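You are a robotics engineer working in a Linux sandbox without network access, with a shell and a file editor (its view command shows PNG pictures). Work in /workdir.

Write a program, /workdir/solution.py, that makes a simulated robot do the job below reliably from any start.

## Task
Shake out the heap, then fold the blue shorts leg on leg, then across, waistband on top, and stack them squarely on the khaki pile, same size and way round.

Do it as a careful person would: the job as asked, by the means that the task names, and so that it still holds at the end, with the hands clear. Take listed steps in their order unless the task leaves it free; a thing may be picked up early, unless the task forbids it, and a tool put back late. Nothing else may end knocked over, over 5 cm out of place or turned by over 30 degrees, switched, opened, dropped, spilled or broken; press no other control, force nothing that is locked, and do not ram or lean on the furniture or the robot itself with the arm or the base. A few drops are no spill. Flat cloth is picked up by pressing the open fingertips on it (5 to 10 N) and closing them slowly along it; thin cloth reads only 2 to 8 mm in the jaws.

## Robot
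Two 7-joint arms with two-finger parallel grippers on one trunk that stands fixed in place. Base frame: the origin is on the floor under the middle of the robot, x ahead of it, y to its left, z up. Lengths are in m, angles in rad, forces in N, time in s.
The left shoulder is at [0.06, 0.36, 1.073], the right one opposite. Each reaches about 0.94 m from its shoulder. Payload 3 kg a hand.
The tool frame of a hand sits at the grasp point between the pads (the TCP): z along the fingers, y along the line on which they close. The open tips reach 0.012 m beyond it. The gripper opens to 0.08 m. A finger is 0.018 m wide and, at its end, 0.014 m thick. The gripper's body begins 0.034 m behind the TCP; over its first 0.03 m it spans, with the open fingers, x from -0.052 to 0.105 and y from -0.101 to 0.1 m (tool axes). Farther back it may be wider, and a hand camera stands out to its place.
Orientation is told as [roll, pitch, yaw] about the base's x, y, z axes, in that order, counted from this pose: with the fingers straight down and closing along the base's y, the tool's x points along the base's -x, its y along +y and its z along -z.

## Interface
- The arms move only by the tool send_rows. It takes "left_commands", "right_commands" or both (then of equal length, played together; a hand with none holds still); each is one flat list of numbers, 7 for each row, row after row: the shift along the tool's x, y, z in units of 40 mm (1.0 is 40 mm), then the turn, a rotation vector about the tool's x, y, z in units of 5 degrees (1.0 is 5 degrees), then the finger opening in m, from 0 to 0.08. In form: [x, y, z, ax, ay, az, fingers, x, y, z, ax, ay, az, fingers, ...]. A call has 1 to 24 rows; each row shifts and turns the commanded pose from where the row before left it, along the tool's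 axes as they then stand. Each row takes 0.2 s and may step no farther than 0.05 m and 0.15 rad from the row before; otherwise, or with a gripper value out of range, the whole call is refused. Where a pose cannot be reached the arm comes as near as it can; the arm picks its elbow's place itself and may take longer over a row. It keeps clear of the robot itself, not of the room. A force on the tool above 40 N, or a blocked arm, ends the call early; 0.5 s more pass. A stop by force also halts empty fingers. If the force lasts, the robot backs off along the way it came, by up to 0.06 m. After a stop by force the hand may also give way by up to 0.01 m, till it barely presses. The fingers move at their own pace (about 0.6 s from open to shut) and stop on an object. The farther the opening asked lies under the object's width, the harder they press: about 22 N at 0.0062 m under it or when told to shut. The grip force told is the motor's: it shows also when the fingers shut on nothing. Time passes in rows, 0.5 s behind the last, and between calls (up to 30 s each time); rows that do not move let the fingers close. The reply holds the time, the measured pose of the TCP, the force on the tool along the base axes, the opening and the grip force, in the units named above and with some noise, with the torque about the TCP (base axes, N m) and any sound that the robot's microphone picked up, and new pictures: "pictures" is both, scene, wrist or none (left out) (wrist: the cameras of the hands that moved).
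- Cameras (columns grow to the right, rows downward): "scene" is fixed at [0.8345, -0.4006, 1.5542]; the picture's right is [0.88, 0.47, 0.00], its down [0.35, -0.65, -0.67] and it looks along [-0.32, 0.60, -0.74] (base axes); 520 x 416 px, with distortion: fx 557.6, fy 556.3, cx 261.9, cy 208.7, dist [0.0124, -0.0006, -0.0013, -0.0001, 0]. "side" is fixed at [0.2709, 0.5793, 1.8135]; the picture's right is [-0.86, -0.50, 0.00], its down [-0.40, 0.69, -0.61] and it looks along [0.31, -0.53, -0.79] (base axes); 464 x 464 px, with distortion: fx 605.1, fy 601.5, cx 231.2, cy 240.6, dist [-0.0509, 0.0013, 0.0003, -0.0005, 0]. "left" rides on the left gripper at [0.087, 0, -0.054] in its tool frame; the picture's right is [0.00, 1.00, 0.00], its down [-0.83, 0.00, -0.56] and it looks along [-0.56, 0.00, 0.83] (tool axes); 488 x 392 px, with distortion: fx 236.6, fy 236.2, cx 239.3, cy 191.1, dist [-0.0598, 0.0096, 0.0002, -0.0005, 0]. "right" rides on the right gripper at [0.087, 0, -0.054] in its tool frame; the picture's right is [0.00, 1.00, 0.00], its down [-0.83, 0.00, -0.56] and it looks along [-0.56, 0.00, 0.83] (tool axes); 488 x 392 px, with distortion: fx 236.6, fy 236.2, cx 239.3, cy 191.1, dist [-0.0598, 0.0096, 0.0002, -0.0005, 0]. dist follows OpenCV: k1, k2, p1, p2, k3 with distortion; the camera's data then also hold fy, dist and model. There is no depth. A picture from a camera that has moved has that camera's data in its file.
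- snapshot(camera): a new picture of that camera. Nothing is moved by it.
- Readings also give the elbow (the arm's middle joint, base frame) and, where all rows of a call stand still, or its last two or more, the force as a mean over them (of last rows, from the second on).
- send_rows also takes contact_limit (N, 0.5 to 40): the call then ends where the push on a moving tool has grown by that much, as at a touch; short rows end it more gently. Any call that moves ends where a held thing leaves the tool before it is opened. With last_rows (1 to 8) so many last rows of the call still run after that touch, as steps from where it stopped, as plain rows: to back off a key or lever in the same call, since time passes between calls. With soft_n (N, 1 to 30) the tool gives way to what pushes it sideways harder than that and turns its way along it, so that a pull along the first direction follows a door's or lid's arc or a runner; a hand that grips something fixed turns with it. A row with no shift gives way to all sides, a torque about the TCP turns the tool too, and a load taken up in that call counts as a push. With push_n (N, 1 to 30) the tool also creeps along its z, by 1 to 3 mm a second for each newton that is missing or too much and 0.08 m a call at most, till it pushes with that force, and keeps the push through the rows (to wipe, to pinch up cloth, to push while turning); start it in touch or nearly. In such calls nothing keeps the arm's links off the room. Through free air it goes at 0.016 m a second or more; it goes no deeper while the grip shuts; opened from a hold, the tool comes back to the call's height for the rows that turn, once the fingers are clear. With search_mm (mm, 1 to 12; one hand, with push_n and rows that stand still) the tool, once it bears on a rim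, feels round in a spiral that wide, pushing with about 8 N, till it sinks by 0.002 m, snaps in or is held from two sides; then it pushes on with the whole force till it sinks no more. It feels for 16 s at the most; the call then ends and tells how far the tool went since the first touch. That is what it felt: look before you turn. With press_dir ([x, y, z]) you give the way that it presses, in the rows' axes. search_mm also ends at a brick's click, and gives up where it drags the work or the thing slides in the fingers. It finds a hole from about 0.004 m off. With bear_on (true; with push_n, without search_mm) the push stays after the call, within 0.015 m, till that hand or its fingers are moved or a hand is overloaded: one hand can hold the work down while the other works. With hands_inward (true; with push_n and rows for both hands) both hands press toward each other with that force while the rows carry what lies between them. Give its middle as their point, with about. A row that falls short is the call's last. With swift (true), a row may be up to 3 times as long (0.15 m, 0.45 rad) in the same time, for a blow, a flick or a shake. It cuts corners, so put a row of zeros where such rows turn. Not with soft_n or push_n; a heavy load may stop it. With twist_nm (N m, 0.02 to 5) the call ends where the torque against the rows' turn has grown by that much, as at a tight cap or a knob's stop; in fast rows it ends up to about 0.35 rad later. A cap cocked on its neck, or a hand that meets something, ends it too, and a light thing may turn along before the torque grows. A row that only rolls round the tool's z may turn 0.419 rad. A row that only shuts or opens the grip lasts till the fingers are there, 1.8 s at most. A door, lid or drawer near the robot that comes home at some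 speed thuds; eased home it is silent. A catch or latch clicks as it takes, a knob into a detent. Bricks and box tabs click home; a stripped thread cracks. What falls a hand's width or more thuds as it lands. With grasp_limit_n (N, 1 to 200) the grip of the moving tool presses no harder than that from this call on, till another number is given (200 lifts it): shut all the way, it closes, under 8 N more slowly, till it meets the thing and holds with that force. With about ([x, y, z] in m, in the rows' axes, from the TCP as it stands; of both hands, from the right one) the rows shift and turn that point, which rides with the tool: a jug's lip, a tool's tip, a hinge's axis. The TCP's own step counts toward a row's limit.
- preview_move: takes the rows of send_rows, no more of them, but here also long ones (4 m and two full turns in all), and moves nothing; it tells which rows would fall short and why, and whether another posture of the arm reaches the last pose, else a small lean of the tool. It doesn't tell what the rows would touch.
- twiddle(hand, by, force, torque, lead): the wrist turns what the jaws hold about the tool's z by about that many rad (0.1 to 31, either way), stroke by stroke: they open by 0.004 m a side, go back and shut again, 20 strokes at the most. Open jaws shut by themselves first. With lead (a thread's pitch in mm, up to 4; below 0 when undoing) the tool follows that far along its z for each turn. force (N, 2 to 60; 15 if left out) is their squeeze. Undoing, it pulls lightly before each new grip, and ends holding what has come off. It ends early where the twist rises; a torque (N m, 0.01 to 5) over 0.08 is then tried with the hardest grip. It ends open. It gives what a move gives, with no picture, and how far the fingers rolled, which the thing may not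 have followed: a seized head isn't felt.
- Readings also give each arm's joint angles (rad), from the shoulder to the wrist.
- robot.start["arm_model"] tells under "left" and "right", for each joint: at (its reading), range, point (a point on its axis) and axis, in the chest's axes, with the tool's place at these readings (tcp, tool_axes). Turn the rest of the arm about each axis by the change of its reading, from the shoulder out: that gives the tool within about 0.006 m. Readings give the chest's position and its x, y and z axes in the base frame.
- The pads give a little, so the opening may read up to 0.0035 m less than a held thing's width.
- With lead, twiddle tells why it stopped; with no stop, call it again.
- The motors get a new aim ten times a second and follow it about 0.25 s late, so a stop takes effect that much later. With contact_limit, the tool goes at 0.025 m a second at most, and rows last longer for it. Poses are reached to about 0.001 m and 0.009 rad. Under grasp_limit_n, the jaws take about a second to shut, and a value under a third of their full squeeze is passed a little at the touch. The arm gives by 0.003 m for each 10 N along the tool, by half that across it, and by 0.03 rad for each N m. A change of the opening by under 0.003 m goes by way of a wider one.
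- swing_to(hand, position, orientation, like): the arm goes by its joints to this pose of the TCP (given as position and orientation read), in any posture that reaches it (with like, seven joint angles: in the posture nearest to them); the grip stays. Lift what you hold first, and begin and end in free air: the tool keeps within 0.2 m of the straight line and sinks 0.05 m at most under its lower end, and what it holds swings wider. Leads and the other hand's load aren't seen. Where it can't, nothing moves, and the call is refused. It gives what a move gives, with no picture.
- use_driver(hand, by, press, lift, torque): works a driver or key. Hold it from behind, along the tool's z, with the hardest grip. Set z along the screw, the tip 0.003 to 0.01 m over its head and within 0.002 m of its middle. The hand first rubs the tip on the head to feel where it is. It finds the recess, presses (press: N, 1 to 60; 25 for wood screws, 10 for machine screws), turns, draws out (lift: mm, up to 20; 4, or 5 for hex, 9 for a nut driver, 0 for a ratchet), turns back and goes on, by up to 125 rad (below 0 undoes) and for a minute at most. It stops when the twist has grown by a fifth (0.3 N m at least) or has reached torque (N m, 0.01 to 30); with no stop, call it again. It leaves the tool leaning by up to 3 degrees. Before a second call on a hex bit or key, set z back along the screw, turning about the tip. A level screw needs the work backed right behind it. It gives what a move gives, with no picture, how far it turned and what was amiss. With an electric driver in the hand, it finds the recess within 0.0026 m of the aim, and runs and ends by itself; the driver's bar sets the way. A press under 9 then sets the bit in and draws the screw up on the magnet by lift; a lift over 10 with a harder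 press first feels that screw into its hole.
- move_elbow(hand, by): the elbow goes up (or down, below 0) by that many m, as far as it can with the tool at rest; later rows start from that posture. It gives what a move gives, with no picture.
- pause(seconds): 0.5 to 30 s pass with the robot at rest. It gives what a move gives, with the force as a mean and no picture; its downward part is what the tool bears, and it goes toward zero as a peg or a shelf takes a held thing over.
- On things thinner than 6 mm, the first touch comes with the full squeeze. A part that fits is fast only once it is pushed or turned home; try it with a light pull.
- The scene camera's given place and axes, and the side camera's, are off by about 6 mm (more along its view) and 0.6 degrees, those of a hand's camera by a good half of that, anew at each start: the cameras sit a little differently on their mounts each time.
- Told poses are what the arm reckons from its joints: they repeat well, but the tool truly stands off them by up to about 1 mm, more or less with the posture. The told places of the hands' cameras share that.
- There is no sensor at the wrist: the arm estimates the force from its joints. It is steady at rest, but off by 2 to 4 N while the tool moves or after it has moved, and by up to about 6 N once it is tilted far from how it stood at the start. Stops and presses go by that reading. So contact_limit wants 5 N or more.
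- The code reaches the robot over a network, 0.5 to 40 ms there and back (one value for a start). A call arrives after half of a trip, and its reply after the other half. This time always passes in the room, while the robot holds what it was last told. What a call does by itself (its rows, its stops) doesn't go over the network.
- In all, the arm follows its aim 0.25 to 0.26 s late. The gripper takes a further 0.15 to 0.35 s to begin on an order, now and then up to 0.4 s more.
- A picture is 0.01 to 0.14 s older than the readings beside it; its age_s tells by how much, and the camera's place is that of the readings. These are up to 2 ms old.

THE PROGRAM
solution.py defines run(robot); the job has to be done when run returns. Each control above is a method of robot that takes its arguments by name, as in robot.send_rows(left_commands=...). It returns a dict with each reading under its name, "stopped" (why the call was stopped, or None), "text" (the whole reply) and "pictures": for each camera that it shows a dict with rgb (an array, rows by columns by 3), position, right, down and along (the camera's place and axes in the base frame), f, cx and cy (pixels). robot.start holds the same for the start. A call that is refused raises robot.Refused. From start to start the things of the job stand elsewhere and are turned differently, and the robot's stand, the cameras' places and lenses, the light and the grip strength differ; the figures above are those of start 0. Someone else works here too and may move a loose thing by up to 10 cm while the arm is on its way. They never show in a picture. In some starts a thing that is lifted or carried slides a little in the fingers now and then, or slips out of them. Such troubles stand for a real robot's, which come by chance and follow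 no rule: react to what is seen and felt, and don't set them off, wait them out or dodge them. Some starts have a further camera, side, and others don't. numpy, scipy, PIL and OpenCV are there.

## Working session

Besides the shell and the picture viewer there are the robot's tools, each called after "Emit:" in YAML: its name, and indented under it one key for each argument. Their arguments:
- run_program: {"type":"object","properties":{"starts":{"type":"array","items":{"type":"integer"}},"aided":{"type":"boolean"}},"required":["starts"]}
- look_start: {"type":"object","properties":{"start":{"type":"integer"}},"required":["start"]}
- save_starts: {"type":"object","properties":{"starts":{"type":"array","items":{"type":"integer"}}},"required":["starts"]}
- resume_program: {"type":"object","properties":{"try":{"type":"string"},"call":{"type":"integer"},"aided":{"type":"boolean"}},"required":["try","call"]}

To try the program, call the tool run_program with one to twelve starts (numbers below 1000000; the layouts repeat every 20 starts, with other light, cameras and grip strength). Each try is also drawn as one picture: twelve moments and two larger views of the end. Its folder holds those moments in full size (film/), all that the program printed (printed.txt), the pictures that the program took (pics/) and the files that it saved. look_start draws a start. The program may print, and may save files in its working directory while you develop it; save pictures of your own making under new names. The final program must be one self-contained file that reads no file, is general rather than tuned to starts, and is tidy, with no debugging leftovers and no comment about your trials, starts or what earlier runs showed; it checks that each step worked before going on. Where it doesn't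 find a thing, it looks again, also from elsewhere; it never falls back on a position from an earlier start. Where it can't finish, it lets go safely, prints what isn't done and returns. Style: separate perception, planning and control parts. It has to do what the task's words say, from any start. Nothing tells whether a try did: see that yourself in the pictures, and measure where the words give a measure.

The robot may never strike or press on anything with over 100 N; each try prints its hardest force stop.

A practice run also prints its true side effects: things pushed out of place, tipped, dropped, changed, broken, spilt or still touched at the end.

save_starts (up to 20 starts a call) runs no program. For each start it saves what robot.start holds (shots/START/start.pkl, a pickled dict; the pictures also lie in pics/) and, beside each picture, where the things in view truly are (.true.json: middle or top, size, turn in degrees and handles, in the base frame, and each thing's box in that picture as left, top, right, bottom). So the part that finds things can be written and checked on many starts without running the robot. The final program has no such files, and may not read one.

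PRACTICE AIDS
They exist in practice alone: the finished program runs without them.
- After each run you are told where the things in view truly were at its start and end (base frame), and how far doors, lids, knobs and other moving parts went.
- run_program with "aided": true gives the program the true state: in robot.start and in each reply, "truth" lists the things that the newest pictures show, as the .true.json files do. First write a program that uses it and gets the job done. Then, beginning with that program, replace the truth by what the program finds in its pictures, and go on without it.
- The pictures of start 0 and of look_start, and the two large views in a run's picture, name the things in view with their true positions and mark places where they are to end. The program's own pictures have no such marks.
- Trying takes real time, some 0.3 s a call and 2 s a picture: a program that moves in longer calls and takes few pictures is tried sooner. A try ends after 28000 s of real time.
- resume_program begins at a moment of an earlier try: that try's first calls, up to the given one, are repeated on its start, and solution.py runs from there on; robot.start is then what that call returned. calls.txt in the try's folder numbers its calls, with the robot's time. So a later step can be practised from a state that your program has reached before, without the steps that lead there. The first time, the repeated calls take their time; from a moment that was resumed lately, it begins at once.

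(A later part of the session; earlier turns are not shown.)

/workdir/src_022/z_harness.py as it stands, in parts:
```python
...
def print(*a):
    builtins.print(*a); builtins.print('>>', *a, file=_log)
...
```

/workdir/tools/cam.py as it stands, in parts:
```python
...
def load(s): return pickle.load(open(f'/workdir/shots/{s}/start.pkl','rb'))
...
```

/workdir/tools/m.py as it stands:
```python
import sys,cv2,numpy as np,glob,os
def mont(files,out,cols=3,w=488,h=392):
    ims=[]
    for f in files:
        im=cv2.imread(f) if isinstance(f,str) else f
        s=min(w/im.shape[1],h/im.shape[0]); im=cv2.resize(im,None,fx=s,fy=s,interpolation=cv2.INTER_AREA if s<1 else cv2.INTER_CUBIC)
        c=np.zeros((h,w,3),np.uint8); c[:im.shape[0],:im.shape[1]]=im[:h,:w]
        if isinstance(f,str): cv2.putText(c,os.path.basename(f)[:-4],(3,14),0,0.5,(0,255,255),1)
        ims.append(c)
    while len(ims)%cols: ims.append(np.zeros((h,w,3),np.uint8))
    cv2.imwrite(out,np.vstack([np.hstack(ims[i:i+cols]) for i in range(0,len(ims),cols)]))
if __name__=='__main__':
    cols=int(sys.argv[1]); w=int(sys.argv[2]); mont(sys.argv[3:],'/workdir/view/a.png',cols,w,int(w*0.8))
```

View /workdir/view/b.png

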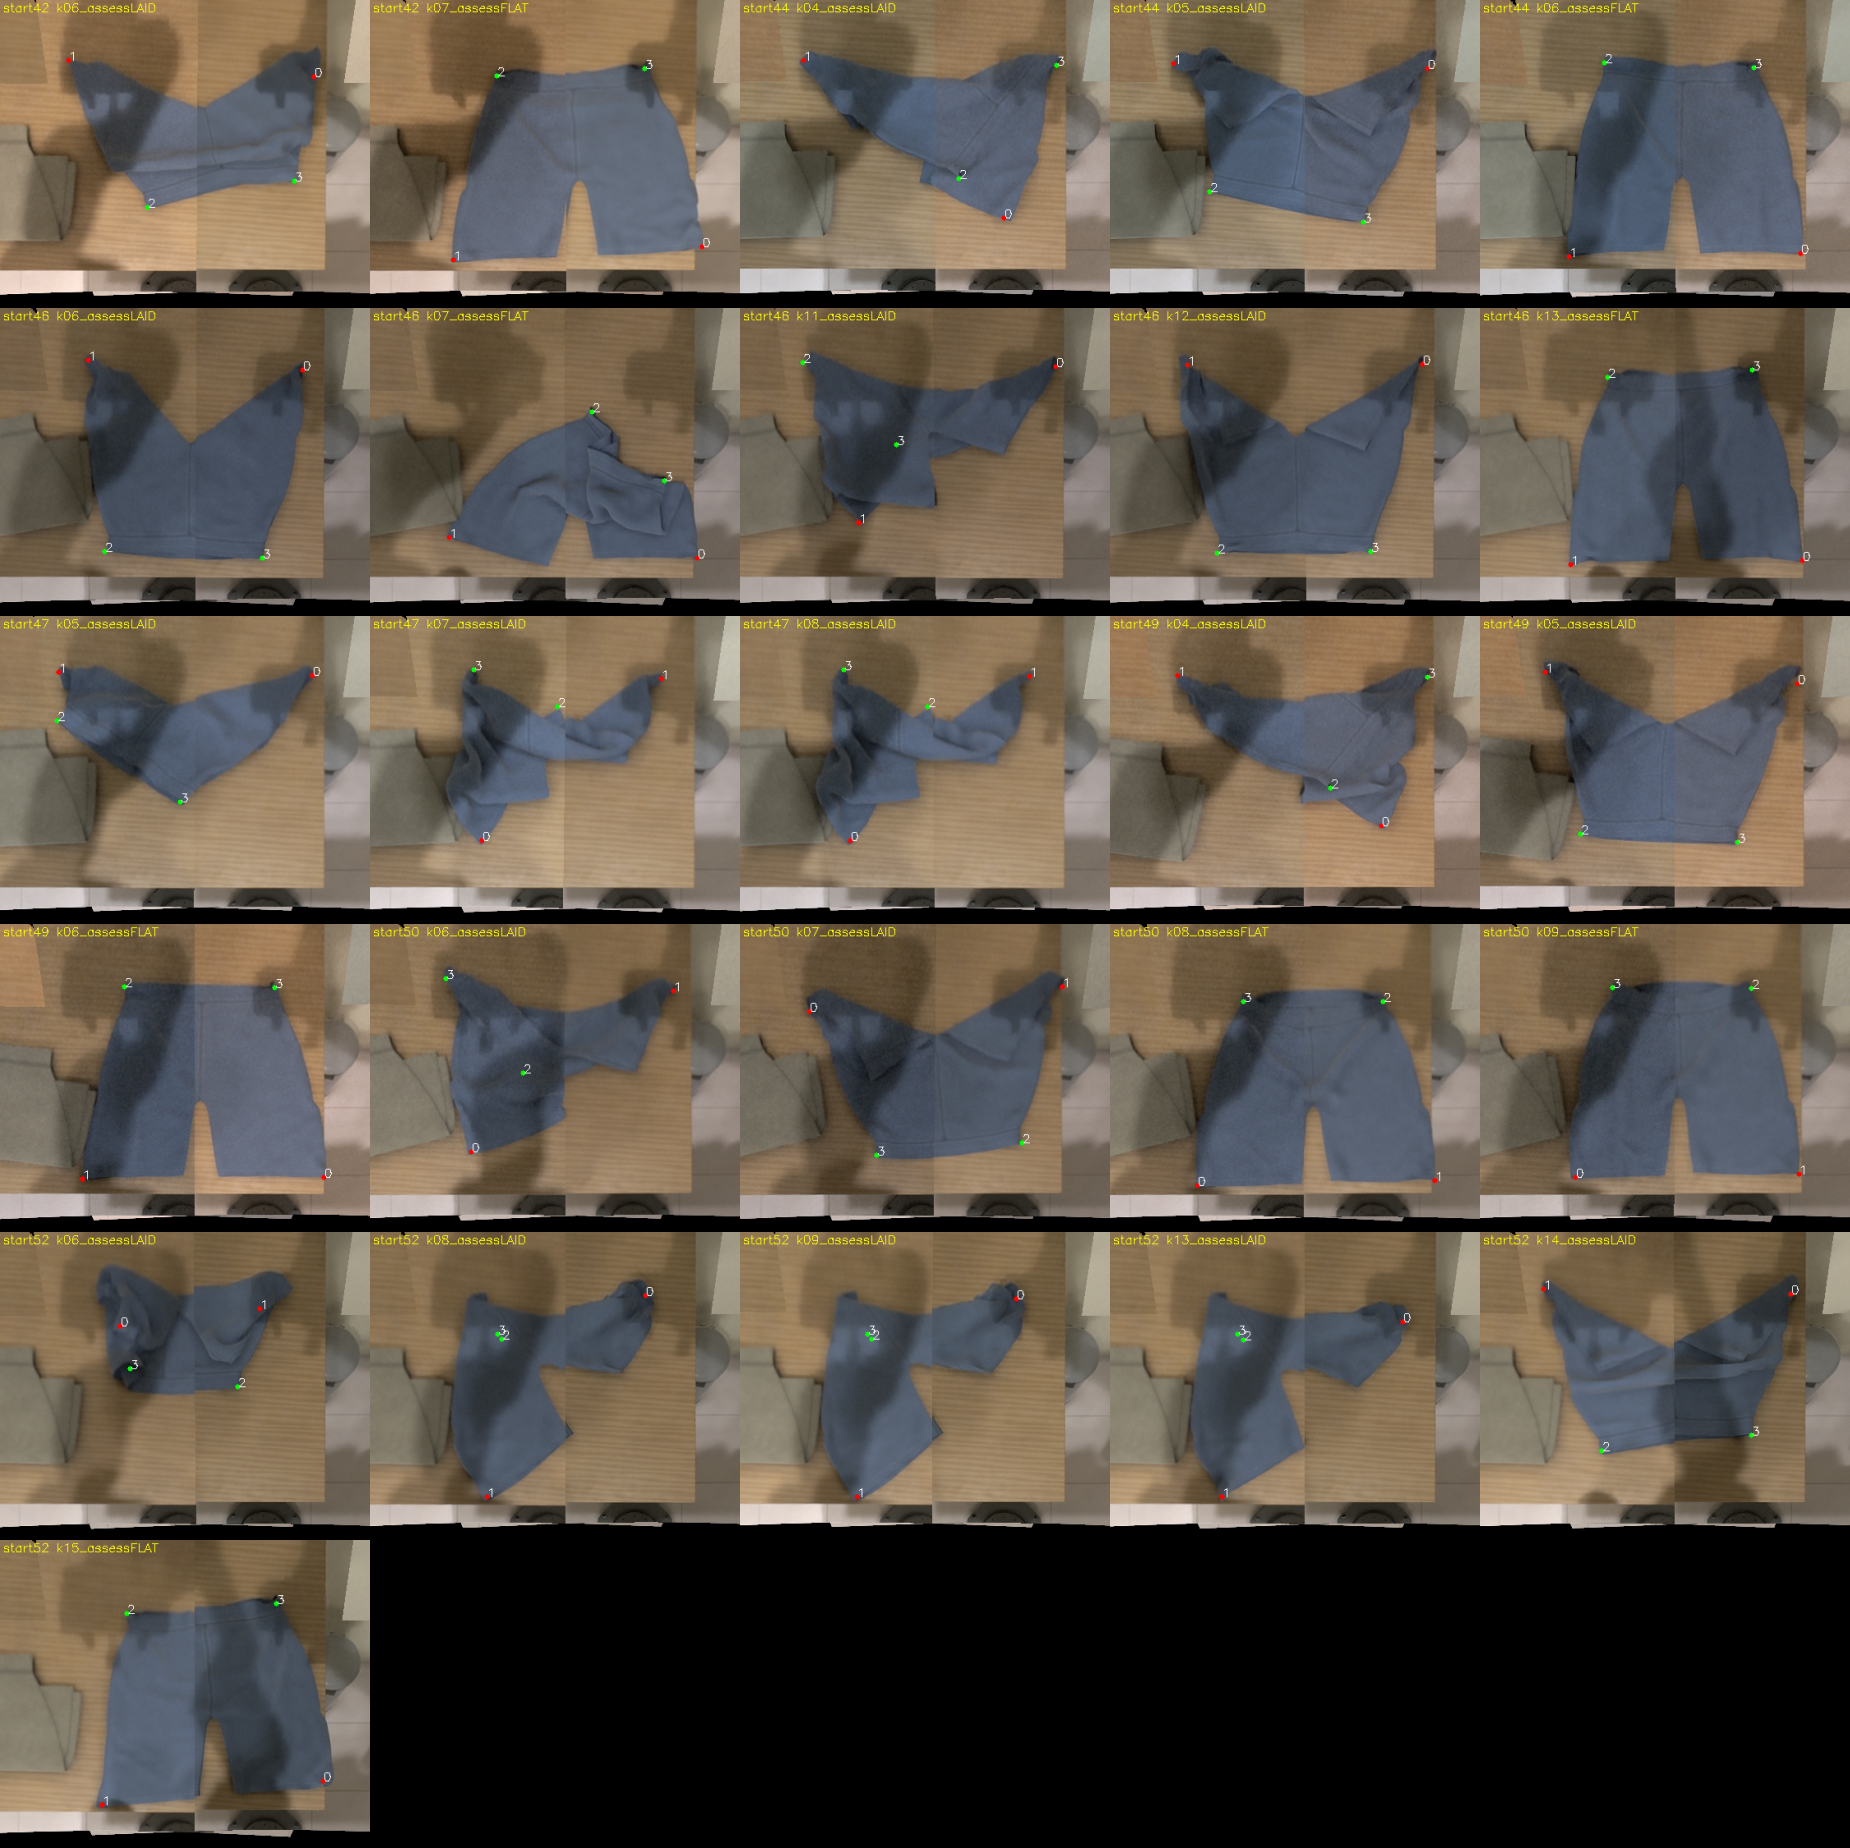

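```bash
cd /workdir; cat > tools/cl.sh <<'EOF'
#!/bin/bash
# cl.sh run from to : compact log between call numbers
awk -v a=$2 -v b=$3 '/^#/{n=substr($1,2)+0} n>=a && n<=b && !/^   q/' /workdir/runs/$1/log.txt | cut -c1-230
EOF
chmod +x tools/cl.sh; tools/cl.sh 022_start45 18 34; echo; tools/cl.sh 022_start43 94 103; grep -A1 "^#9[6-9] " runs/022_start43/log.txt | grep "  q"; echo; tools/cl.sh 022_start47 56 68
```

```text
#19 send 9r real 25 t 47.3 L[0.5001, 0.3949, 1.1286] g0.0035 F[-0.2, 1.3, -1.7] R[0.5569, -0.0299, 0.7669] g0.0598 F[1.6, 0.1, 1.2]
   T [[0.501, -0.011, 0.756], [0.507, 0.424, 1.125], [0.483, 0.288, 0.759], [0.548, -0.055, 0.754]] neck [0.46, 0.103, 0.753] open 0.24 top 1.137
#20 send 8r real 96 t 57.1 L[0.5, 0.3949, 1.1286] g0.0035 F[0.6, 0.5, -3.0] R[0.5574, -0.0292, 0.7652] g0.008 F[-1.5, 1.2, 5.6]
   T [[0.506, -0.014, 0.753], [0.507, 0.424, 1.125], [0.466, 0.278, 0.759], [0.554, -0.057, 0.752]] neck [0.462, 0.094, 0.753] open 0.23 top 1.137
#21 send 7r real 33 t 59.8 L[0.4217, 0.4374, 1.2695] g0.0035 F[-1.6, -1.8, -2.5] R[0.4221, -0.1042, 1.2701] g0.0049 F[0.9, 0.7, -1.3]
   T [[0.475, -0.051, 0.844], [0.429, 0.466, 1.264], [0.387, 0.092, 0.98], [0.416, -0.13, 1.255]] neck [0.425, -0.031, 1.102] open 0.21 top 1.277
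#22 send 16r real 68 t 64.5 L[0.4223, 0.4464, 1.2677] g0.0036 F[0.6, -2.1, -3.4] R[0.4225, -0.1159, 1.2681] g0.0049 F[0.2, 0.5, -2.2]
   T [[0.324, -0.057, 0.844], [0.432, 0.475, 1.262], [0.213, 0.091, 1.079], [0.417, -0.14, 1.253]] neck [0.341, -0.034, 1.124] open 0.27 top 1.276
#23 send 19r real 74 t 69.0 L[0.7907, 0.4469, 0.7739] g0.0038 F[0.2, 0.8, 0.4] R[0.789, -0.1173, 0.7753] g0.0049 F[-1.3, 0.3, 2.5]
   T [[0.606, -0.04, 0.751], [0.803, 0.475, 0.77], [0.53, 0.091, 0.793], [0.787, -0.142, 0.759]] neck [0.648, -0.034, 0.757] open 0.49 top 0.793
#24 send 5r real 20 t 71.7 L[0.8031, 0.4465, 0.8815] g0.08 F[-1.9, 0.4, -1.3] R[0.8022, -0.1164, 0.8824] g0.0799 F[0.3, -0.9, 1.8]
   T [[0.606, -0.04, 0.751], [0.807, 0.471, 0.752], [0.529, 0.093, 0.792], [0.798, -0.145, 0.755]] neck [0.647, -0.034, 0.756] open 0.5 top 0.792
STEP assess after call 24 t 71.7
#25 send 7r real 3 t 74.4 L[0.4415, 0.3303, 1.1694] g0.08 F[0.0, 0.8, -1.7] R[0.442, -0.0183, 1.1696] g0.0799 F[-0.3, -0.7, 0.1]
KEEP 4 assessLAID after call 27
STEP pick_up after call 27 t 74.4
#28 send 5r real 3 t 77.2 L[0.5139, 0.1408, 0.9234] g0.08 F[0.4, -2.0, -0.9] R[0.4212, -0.2461, 1.1023] g0.0799 F[-0.1, -0.8, 1.7]
#29 send 4r real 13 t 79.3 L[0.5131, 0.1388, 0.7838] g0.06 F[-0.7, 0.1, -2.8] R[0.4217, -0.2458, 1.1022] g0.0799 F[0.4, -0.7, 2.2]
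   T [[0.606, -0.04, 0.751], [0.807, 0.471, 0.752], [0.529, 0.093, 0.791], [0.798, -0.145, 0.755]] neck [0.647, -0.034, 0.756] open 0.5 top 0.791
#30 send 1r real 23 t 80.9 L[0.5139, 0.138, 0.7672] g0.06 F[0.0, -0.1, 1.5] R[0.4216, -0.2459, 1.1022] g0.0799 F[0.5, -0.1, 2.1]
    | stopped in row 1 (left hand): the force on the tool changed by as much as was asked; the commanded pose now lies on the row's line, as far along as the tool got
   T [[0.606, -0.04, 0.751], [0.807, 0.471, 0.752], [0.528, 0.093, 0.79], [0.798, -0.145, 0.755]] neck [0.647, -0.034, 0.756] open 0.5 top 0.79
#31 send 8r real 93 t 89.3 L[0.5143, 0.1376, 0.7667] g0.0061 F[1.8, -1.9, 5.9] R[0.4215, -0.2459, 1.1022] g0.0799 F[0.4, -0.4, 1.8]
   T [[0.602, -0.028, 0.751], [0.807, 0.471, 0.752], [0.531, 0.093, 0.797], [0.793, -0.146, 0.756]] neck [0.644, -0.031, 0.757] open 0.48 top 0.797
STEP shake_out after call 31 t 89.3
#32 send 9r real 40 t 92.4 L[0.4778, 0.1043, 1.5185] g0.0053 F[-0.8, 0.5, -4.1] R[0.4209, -0.2486, 1.1019] g0.0799 F[0.5, 0.0, 1.1]
   T [[0.594, 0.081, 1.363], [0.385, 0.088, 1.023], [0.474, 0.008, 1.039], [0.531, 0.128, 1.108]] neck [0.371, 0.092, 1.12] open 0.11 top 1.533
#33 send 10r real 29 t 95.7 L[0.5004, 0.3942, 1.1299] g0.005 F[-0.2, -1.1, -1.7] R[0.4206, -0.0938, 1.0508] g0.0799 F[0.0, -0.2, 0.8]
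   T [[0.539, 0.46, 0.945], [0.461, 0.266, 0.751], [0.556, 0.354, 0.751], [0.392, 0.315, 0.758]] neck [0.54, 0.197, 0.754] open 0.16 top 1.147
   T [[0.54, 0.457, 0.943], [0.461, 0.266, 0.751], [0.556, 0.354, 0.751], [0.392, 0.315, 0.758]] neck [0.54, 0.197, 0.754] open 0.16 top 1.146
KEEP 5 shakeout after call 34

#94 send 10r real 5 t 259.0 L[0.4999, 0.4022, 0.8686] g0.06 F[3.0, -1.1, -2.4] R[0.7945, -0.0432, 0.8426] g0.0598 F[-0.9, -0.9, 0.6]
>> Setback: the left arm fell short of its path.
#95 send 5r real 3 t 261.9 L[0.4993, 0.4031, 0.9772] g0.0801 F[2.5, 0.1, -0.9] R[0.793, -0.043, 0.9522] g0.0797 F[-0.5, 0.4, 1.0]
STEP assess after call 95 t 261.9
#96 send 9r real 3 t 264.8 L[0.438, 0.3311, 1.1702] g0.0801 F[0.9, 2.0, -1.0] R[0.4378, -0.0225, 1.17] g0.0797 F[0.7, -0.4, 0.5]
KEEP 13 assessLAID after call 98
STEP spread_by_hems after call 98 t 264.8
#99 send 10r real 5 t 268.6 L[0.5013, 0.4022, 0.8201] g0.06 F[1.3, -0.6, 1.3] R[0.7972, -0.0435, 0.818] g0.0598 F[-1.0, 1.1, 1.8]
>> Setback: the left arm fell short of its path.
#100 send 5r real 3 t 271.0 L[0.5004, 0.4017, 0.928] g0.0801 F[1.8, 0.3, -1.1] R[0.7972, -0.0437, 0.9268] g0.0797 F[-1.1, 0.5, 0.7]
STEP assess after call 100 t 271.0
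#101 send 9r real 5 t 274.4 L[0.4396, 0.3288, 1.1686] g0.0801 F[1.3, 1.7, 1.9] R[0.4405, -0.0194, 1.1702] g0.0797 F[0.6, -0.3, 0.6]
KEEP 14 assessLAID after call 103
STEP spread_by_hems after call 103 t 274.4
   q [0.593, -0.536, -0.421, 2.271, -0.178, 1.501, 0.265] [-0.044, -0.147, 0.693, 1.922, 0.175, 1.44, 0.607]
   q [0.609, 0.29, -0.621, 2.562, 0.482, 0.377, -1.037] [0.084, 1.497, 0.728, 0.464, -0.091, 1.314, -1.693]

#58 send 14r real 7 t 170.0 L[0.4248, 0.3662, 0.8008] g0.0601 F[-1.4, 1.1, 1.1] R[0.787, -0.0474, 0.7664] g0.0601 F[-0.1, -0.8, -1.6]
#59 send 1r real 10 t 171.2 L[0.4252, 0.3669, 0.7922] g0.0601 F[-0.4, 1.9, 0.5] R[0.7869, -0.0476, 0.7666] g0.0601 F[0.0, -0.4, -1.3]
    | stopped in row 1 (left hand): the force on the tool changed by as much as was asked; the commanded pose now lies on the row's line, as far along as the tool got
   T [[0.404, 0.362, 0.752], [0.803, -0.075, 0.762], [0.729, 0.173, 0.757], [0.82, 0.377, 0.758]] neck [0.665, 0.333, 0.753] open 0.39 top 0.809
#60 send 8r real 50 t 174.7 L[0.4252, 0.3669, 0.7829] g0.0 F[0.3, 1.1, 1.4] R[0.7884, -0.0482, 0.7639] g0.0039 F[-1.0, 0.6, 5.8]
   T [[0.405, 0.362, 0.752], [0.807, -0.073, 0.767], [0.729, 0.173, 0.757], [0.82, 0.377, 0.758]] neck [0.665, 0.333, 0.753] open 0.39 top 0.809
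>> Setback: the left hand holds no cloth.
#61 send 5r real 33 t 178.2 L[0.4254, 0.3672, 0.8905] g0.0796 F[0.1, 0.9, -0.1] R[0.7884, -0.0494, 0.8686] g0.08 F[0.9, -0.2, -0.5]
   T [[0.405, 0.369, 0.751], [0.806, -0.074, 0.762], [0.729, 0.173, 0.757], [0.82, 0.377, 0.758]] neck [0.665, 0.333, 0.753] open 0.39 top 0.809
STEP assess after call 61 t 178.2
#62 send 13r real 4 t 181.3 L[0.4403, 0.3313, 1.1711] g0.0796 F[-0.2, 0.0, 0.8] R[0.4413, -0.0196, 1.1695] g0.08 F[0.4, -2.0, -0.9]
KEEP 9 assessLAID after call 64
STEP spread_by_hems after call 64 t 181.3
#65 send 14r real 4 t 185.0 L[0.4248, 0.3717, 0.8009] g0.0597 F[0.6, -0.5, 0.3] R[0.7878, -0.0498, 0.7656] g0.0601 F[-1.1, -0.6, -0.1]
#66 send 1r real 8 t 186.1 L[0.4251, 0.3723, 0.7931] g0.0597 F[0.8, 1.0, 0.7] R[0.7878, -0.05, 0.7655] g0.0601 F[-1.0, -0.3, -0.2]
    | stopped in row 1 (left hand): the force on the tool passed its limit at 40 N (the readings are from after the stop); the commanded pose is now the measured one
   T [[0.405, 0.369, 0.751], [0.806, -0.074, 0.762], [0.729, 0.173, 0.757], [0.82, 0.377, 0.758]] neck [0.665, 0.333, 0.753] open 0.39 top 0.808
#67 send 8r real 34 t 189.4 L[0.4246, 0.3718, 0.7838] g0.0 F[1.0, -0.2, 1.8] R[0.7889, -0.0506, 0.7637] g0.0039 F[-3.3, -0.4, 5.6]
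   T [[0.405, 0.368, 0.751], [0.808, -0.074, 0.765], [0.729, 0.173, 0.757], [0.82, 0.377, 0.758]] neck [0.665, 0.333, 0.753] open 0.39 top 0.808
>> Setback: the left hand holds no cloth.
#68 send 5r real 27 t 192.5 L[0.4249, 0.3723, 0.8919] g0.08 F[1.3, 0.4, -1.5] R[0.789, -0.0511, 0.8684] g0.08 F[1.0, -1.3, 0.1]
   T [[0.405, 0.373, 0.751], [0.807, -0.075, 0.762], [0.729, 0.173, 0.757], [0.82, 0.377, 0.758]] neck [0.665, 0.333, 0.753] open 0.4 top 0.808
STEP assess after call 68 t 192.5
```

```bash
cd /workdir; python tools/kv.py 6 310 '022_start42/*shakeout*' '022_start46/*shakeout*' '022_start47/k0[234]*shakeout*' '022_start50/*shakeout*' '022_start51/k0[2345]*shakeout*' '022_start52/k0[2345]*shakeout*' '022_start53/*shakeout*'; python - <<'EOF'
import pickle,glob
for s in (42,46,47,50,51,52,53,43,44,45,48,49):
    for f in sorted(glob.glob(f'/workdir/runs/022_start{s}/k*shakeout.pkl'))[:7]:
        d=pickle.load(open(f,'rb')); print(s,f.split('/')[-1][:3],list(d['pics']),d['truth']['own_corners'],d['truth']['top_z'])
EOF
```

```text
42 k02 ['left'] [[0.501, -0.115, 0.935], [0.531, 0.21, 0.76], [0.395, 0.087, 0.758], [0.479, -0.167, 0.776]] 1.041
42 k03 ['right'] [[0.52, 0.078, 0.751], [0.511, 0.418, 1.119], [0.437, 0.369, 0.759], [0.472, -0.001, 0.757]] 1.138
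42 k04 ['left'] [[0.495, -0.065, 0.752], [0.478, 0.24, 0.76], [0.424, -0.152, 0.807], [0.491, -0.145, 1.123]] 1.142
42 k05 ['right'] [[0.603, 0.013, 0.751], [0.505, 0.421, 1.133], [0.444, 0.392, 0.758], [0.415, 0.022, 0.763]] 1.148
46 k02 ['left'] [[0.523, -0.114, 0.945], [0.498, 0.197, 0.76], [0.35, 0.065, 0.756], [0.517, -0.192, 0.786]] 1.041
46 k03 ['right'] [[0.499, 0.066, 0.751], [0.49, 0.435, 1.074], [0.517, 0.326, 0.753], [0.517, -0.005, 0.77]] 1.124
46 k04 ['left'] [[0.568, -0.131, 0.751], [0.435, 0.175, 0.752], [0.519, -0.176, 0.82], [0.491, -0.161, 1.125]] 1.151
46 k05 ['right'] [[0.517, 0.044, 0.765], [0.514, 0.417, 1.13], [0.459, 0.383, 0.751], [0.432, 0.058, 0.761]] 1.146
46 k08 ['left'] [[0.502, -0.181, 1.022], [0.566, 0.314, 0.761], [0.527, 0.331, 0.773], [0.499, 0.011, 0.759]] 1.032
46 k09 ['right'] [[0.417, 0.052, 0.765], [0.513, 0.42, 1.125], [0.497, 0.428, 1.149], [0.594, 0.402, 0.83]] 1.153
46 k10 ['left'] [[0.494, -0.135, 1.136], [0.517, 0.263, 0.751], [0.478, 0.337, 0.761], [0.587, 0.023, 0.767]] 1.144
47 k02 ['left'] [[0.493, -0.124, 0.934], [0.606, 0.115, 0.752], [0.417, 0.111, 0.756], [0.457, -0.109, 0.766]] 1.043
47 k03 ['right'] [[0.521, 0.112, 0.752], [0.534, 0.393, 1.036], [0.622, 0.354, 0.847], [0.52, 0.389, 0.756]] 1.137
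47 k04 ['left'] [[0.494, -0.145, 1.116], [0.52, 0.302, 0.751], [0.396, 0.286, 0.758], [0.465, -0.075, 0.758]] 1.137
47 k06 ['right'] [[0.597, 0.325, 0.751], [0.512, 0.137, 0.762], [0.514, 0.294, 0.796], [0.504, 0.369, 1.131]] 1.142
50 k02 ['right'] [[0.488, 0.359, 0.951], [0.418, 0.204, 0.751], [0.552, 0.34, 0.756], [0.513, 0.437, 0.954]] 1.045
50 k03 ['left'] [[0.439, -0.025, 0.753], [0.487, -0.131, 1.061], [0.569, -0.179, 0.838], [0.569, -0.049, 0.753]] 1.149
50 k04 ['right'] [[0.421, 0.441, 0.829], [0.536, 0.184, 0.752], [0.523, 0.398, 0.811], [0.471, 0.395, 0.993]] 1.14
50 k05 ['left'] [[0.45, 0.234, 0.769], [0.488, -0.136, 1.11], [0.518, -0.079, 0.752], [0.536, 0.261, 0.757]] 1.134
51 k02 ['right'] [[0.484, 0.382, 0.927], [0.465, 0.17, 0.752], [0.584, 0.321, 0.753], [0.486, 0.441, 0.964]] 1.041
51 k03 ['left'] [[0.43, 0.026, 0.752], [0.502, -0.127, 1.065], [0.586, -0.158, 0.852], [0.573, 0.007, 0.754]] 1.15
51 k04 ['right'] [[0.518, 0.399, 0.784], [0.391, 0.272, 0.751], [0.591, 0.379, 0.883], [0.513, 0.434, 1.05]] 1.148
51 k05 ['left'] [[0.458, 0.091, 0.752], [0.487, -0.122, 1.092], [0.569, -0.133, 0.797], [0.538, 0.082, 0.753]] 1.15
51 k07 ['right'] [[0.49, 0.405, 1.074], [0.511, 0.149, 0.766], [0.352, 0.21, 0.777], [0.571, 0.346, 0.757]] 1.137
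51 k09 ['left'] [[0.42, -0.137, 0.751], [0.563, -0.148, 0.892], [0.588, -0.098, 1.056], [0.451, -0.028, 0.79]] 1.138
51 k11 ['right'] [[0.559, 0.349, 0.953], [0.573, 0.377, 0.762], [0.603, 0.326, 0.758], [0.392, 0.359, 0.751]] 1.137
52 k02 ['right'] [[0.472, 0.364, 0.945], [0.366, 0.174, 0.752], [0.52, 0.362, 0.752], [0.522, 0.441, 0.955]] 1.042
52 k03 ['left'] [[0.424, -0.064, 0.752], [0.48, -0.136, 1.026], [0.515, -0.068, 0.836], [0.59, -0.055, 0.753]] 1.138
52 k04 ['right'] [[0.472, 0.365, 1.003], [0.406, 0.29, 0.751], [0.644, 0.349, 0.766], [0.439, 0.336, 0.931]] 1.156
52 k05 ['left'] [[0.462, -0.035, 0.751], [0.479, -0.093, 1.089], [0.547, -0.154, 0.856], [0.597, -0.018, 0.751]] 1.152
52 k07 ['right'] [[0.422, 0.246, 0.76], [0.497, 0.379, 0.751], [0.492, 0.353, 1.003], [0.518, 0.335, 0.933]] 1.139
53 k02 ['left'] [[0.513, -0.102, 0.942], [0.462, 0.206, 0.761], [0.374, -0.023, 0.756], [0.522, -0.159, 0.769]] 1.045
53 k03 ['right'] [[0.584, -0.019, 0.751], [0.508, 0.429, 1.109], [0.501, 0.346, 0.768], [0.408, 0.022, 0.754]] 1.134
53 k06 ['left'] [[0.459, -0.135, 0.916], [0.484, 0.278, 0.751], [0.587, 0.124, 0.771], [0.411, -0.032, 0.796]] 1.026
53 k07 ['right'] [[0.557, 0.032, 0.752], [0.49, 0.408, 1.114], [0.593, 0.293, 0.765], [0.507, -0.056, 0.767]] 1.137
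43 k02 ['left'] [[0.498, -0.131, 0.94], [0.542, 0.2, 0.759], [0.416, 0.082, 0.757], [0.459, -0.141, 0.763]] 1.042
43 k03 ['right'] [[0.541, 0.008, 0.755], [0.506, 0.423, 1.117], [0.505, 0.267, 0.758], [0.549, -0.056, 0.761]] 1.139
43 k05 ['right'] [[0.509, 0.347, 0.925], [0.529, 0.26, 0.751], [0.515, 0.411, 0.759], [0.424, 0.257, 0.758]] 1.147
43 k07 ['right'] [[0.504, 0.101, 0.751], [0.499, 0.369, 1.111], [0.494, 0.391, 0.751], [0.428, 0.043, 0.758]] 1.147
43 k09 ['right'] [[0.47, 0.336, 0.925], [0.478, 0.311, 0.751], [0.551, 0.247, 0.751], [0.416, 0.252, 0.751]] 1.144
43 k11 ['right'] [[0.497, 0.417, 0.78], [0.567, 0.247, 0.752], [0.467, 0.377, 0.772], [0.493, 0.445, 1.024]] 1.139
44 k02 ['left'] [[0.508, -0.103, 0.934], [0.427, 0.189, 0.763], [0.381, -0.01, 0.758], [0.555, -0.144, 0.782]] 1.047
44 k03 ['right'] [[0.504, 0.013, 0.752], [0.501, 0.429, 1.129], [0.443, 0.338, 0.757], [0.439, -0.036, 0.758]] 1.138
44 k12 ['left'] [[0.484, -0.045, 0.751], [0.435, -0.075, 0.751], [0.573, -0.144, 0.889], [0.545, -0.131, 0.934]] 1.032
45 k02 ['left'] [[0.499, -0.102, 0.937], [0.42, 0.199, 0.758], [0.374, 0.002, 0.758], [0.489, -0.04, 0.787]] 1.047
45 k03 ['right'] [[0.501, -0.011, 0.757], [0.506, 0.424, 1.125], [0.483, 0.288, 0.759], [0.547, -0.055, 0.76]] 1.137
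45 k05 ['right'] [[0.54, 0.457, 0.943], [0.461, 0.266, 0.751], [0.556, 0.354, 0.751], [0.392, 0.315, 0.758]] 1.146
45 k07 ['left'] [[0.397, -0.032, 0.76], [0.401, -0.138, 0.753], [0.533, -0.15, 0.93], [0.537, -0.133, 1.035]] 1.144
45 k09 ['right'] [[0.49, 0.213, 0.751], [0.495, 0.383, 1.033], [0.468, 0.387, 0.751], [0.486, 0.148, 0.754]] 1.129
45 k11 ['right'] [[0.426, 0.382, 0.958], [0.538, 0.353, 0.751], [0.441, 0.399, 0.783], [0.593, 0.373, 0.754]] 1.129
48 k02 ['left'] [[0.502, -0.114, 0.93], [0.46, 0.206, 0.758], [0.393, 0.053, 0.757], [0.525, -0.153, 0.766]] 1.045
48 k03 ['right'] [[0.538, 0.003, 0.752], [0.505, 0.426, 1.122], [0.468, 0.291, 0.752], [0.503, -0.053, 0.761]] 1.135
48 k05 ['right'] [[0.528, 0.389, 0.924], [0.54, 0.255, 0.752], [0.562, 0.37, 0.751], [0.401, 0.299, 0.758]] 1.143
48 k07 ['right'] [[0.513, 0.455, 1.0], [0.526, 0.187, 0.752], [0.398, 0.201, 0.751], [0.501, 0.466, 0.832]] 1.14
48 k09 ['right'] [[0.426, 0.323, 0.751], [0.475, 0.385, 0.751], [0.552, 0.354, 0.881], [0.513, 0.346, 1.04]] 1.132
48 k11 ['right'] [[0.558, 0.252, 0.752], [0.496, 0.349, 0.898], [0.513, 0.367, 0.931], [0.442, 0.371, 0.752]] 1.14
49 k02 ['left'] [[0.51, -0.098, 0.939], [0.411, 0.183, 0.761], [0.373, 0.002, 0.757], [0.531, -0.064, 0.782]] 1.043
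49 k03 ['right'] [[0.524, -0.041, 0.752], [0.495, 0.428, 1.122], [0.497, 0.306, 0.752], [0.485, -0.044, 0.758]] 1.131
```

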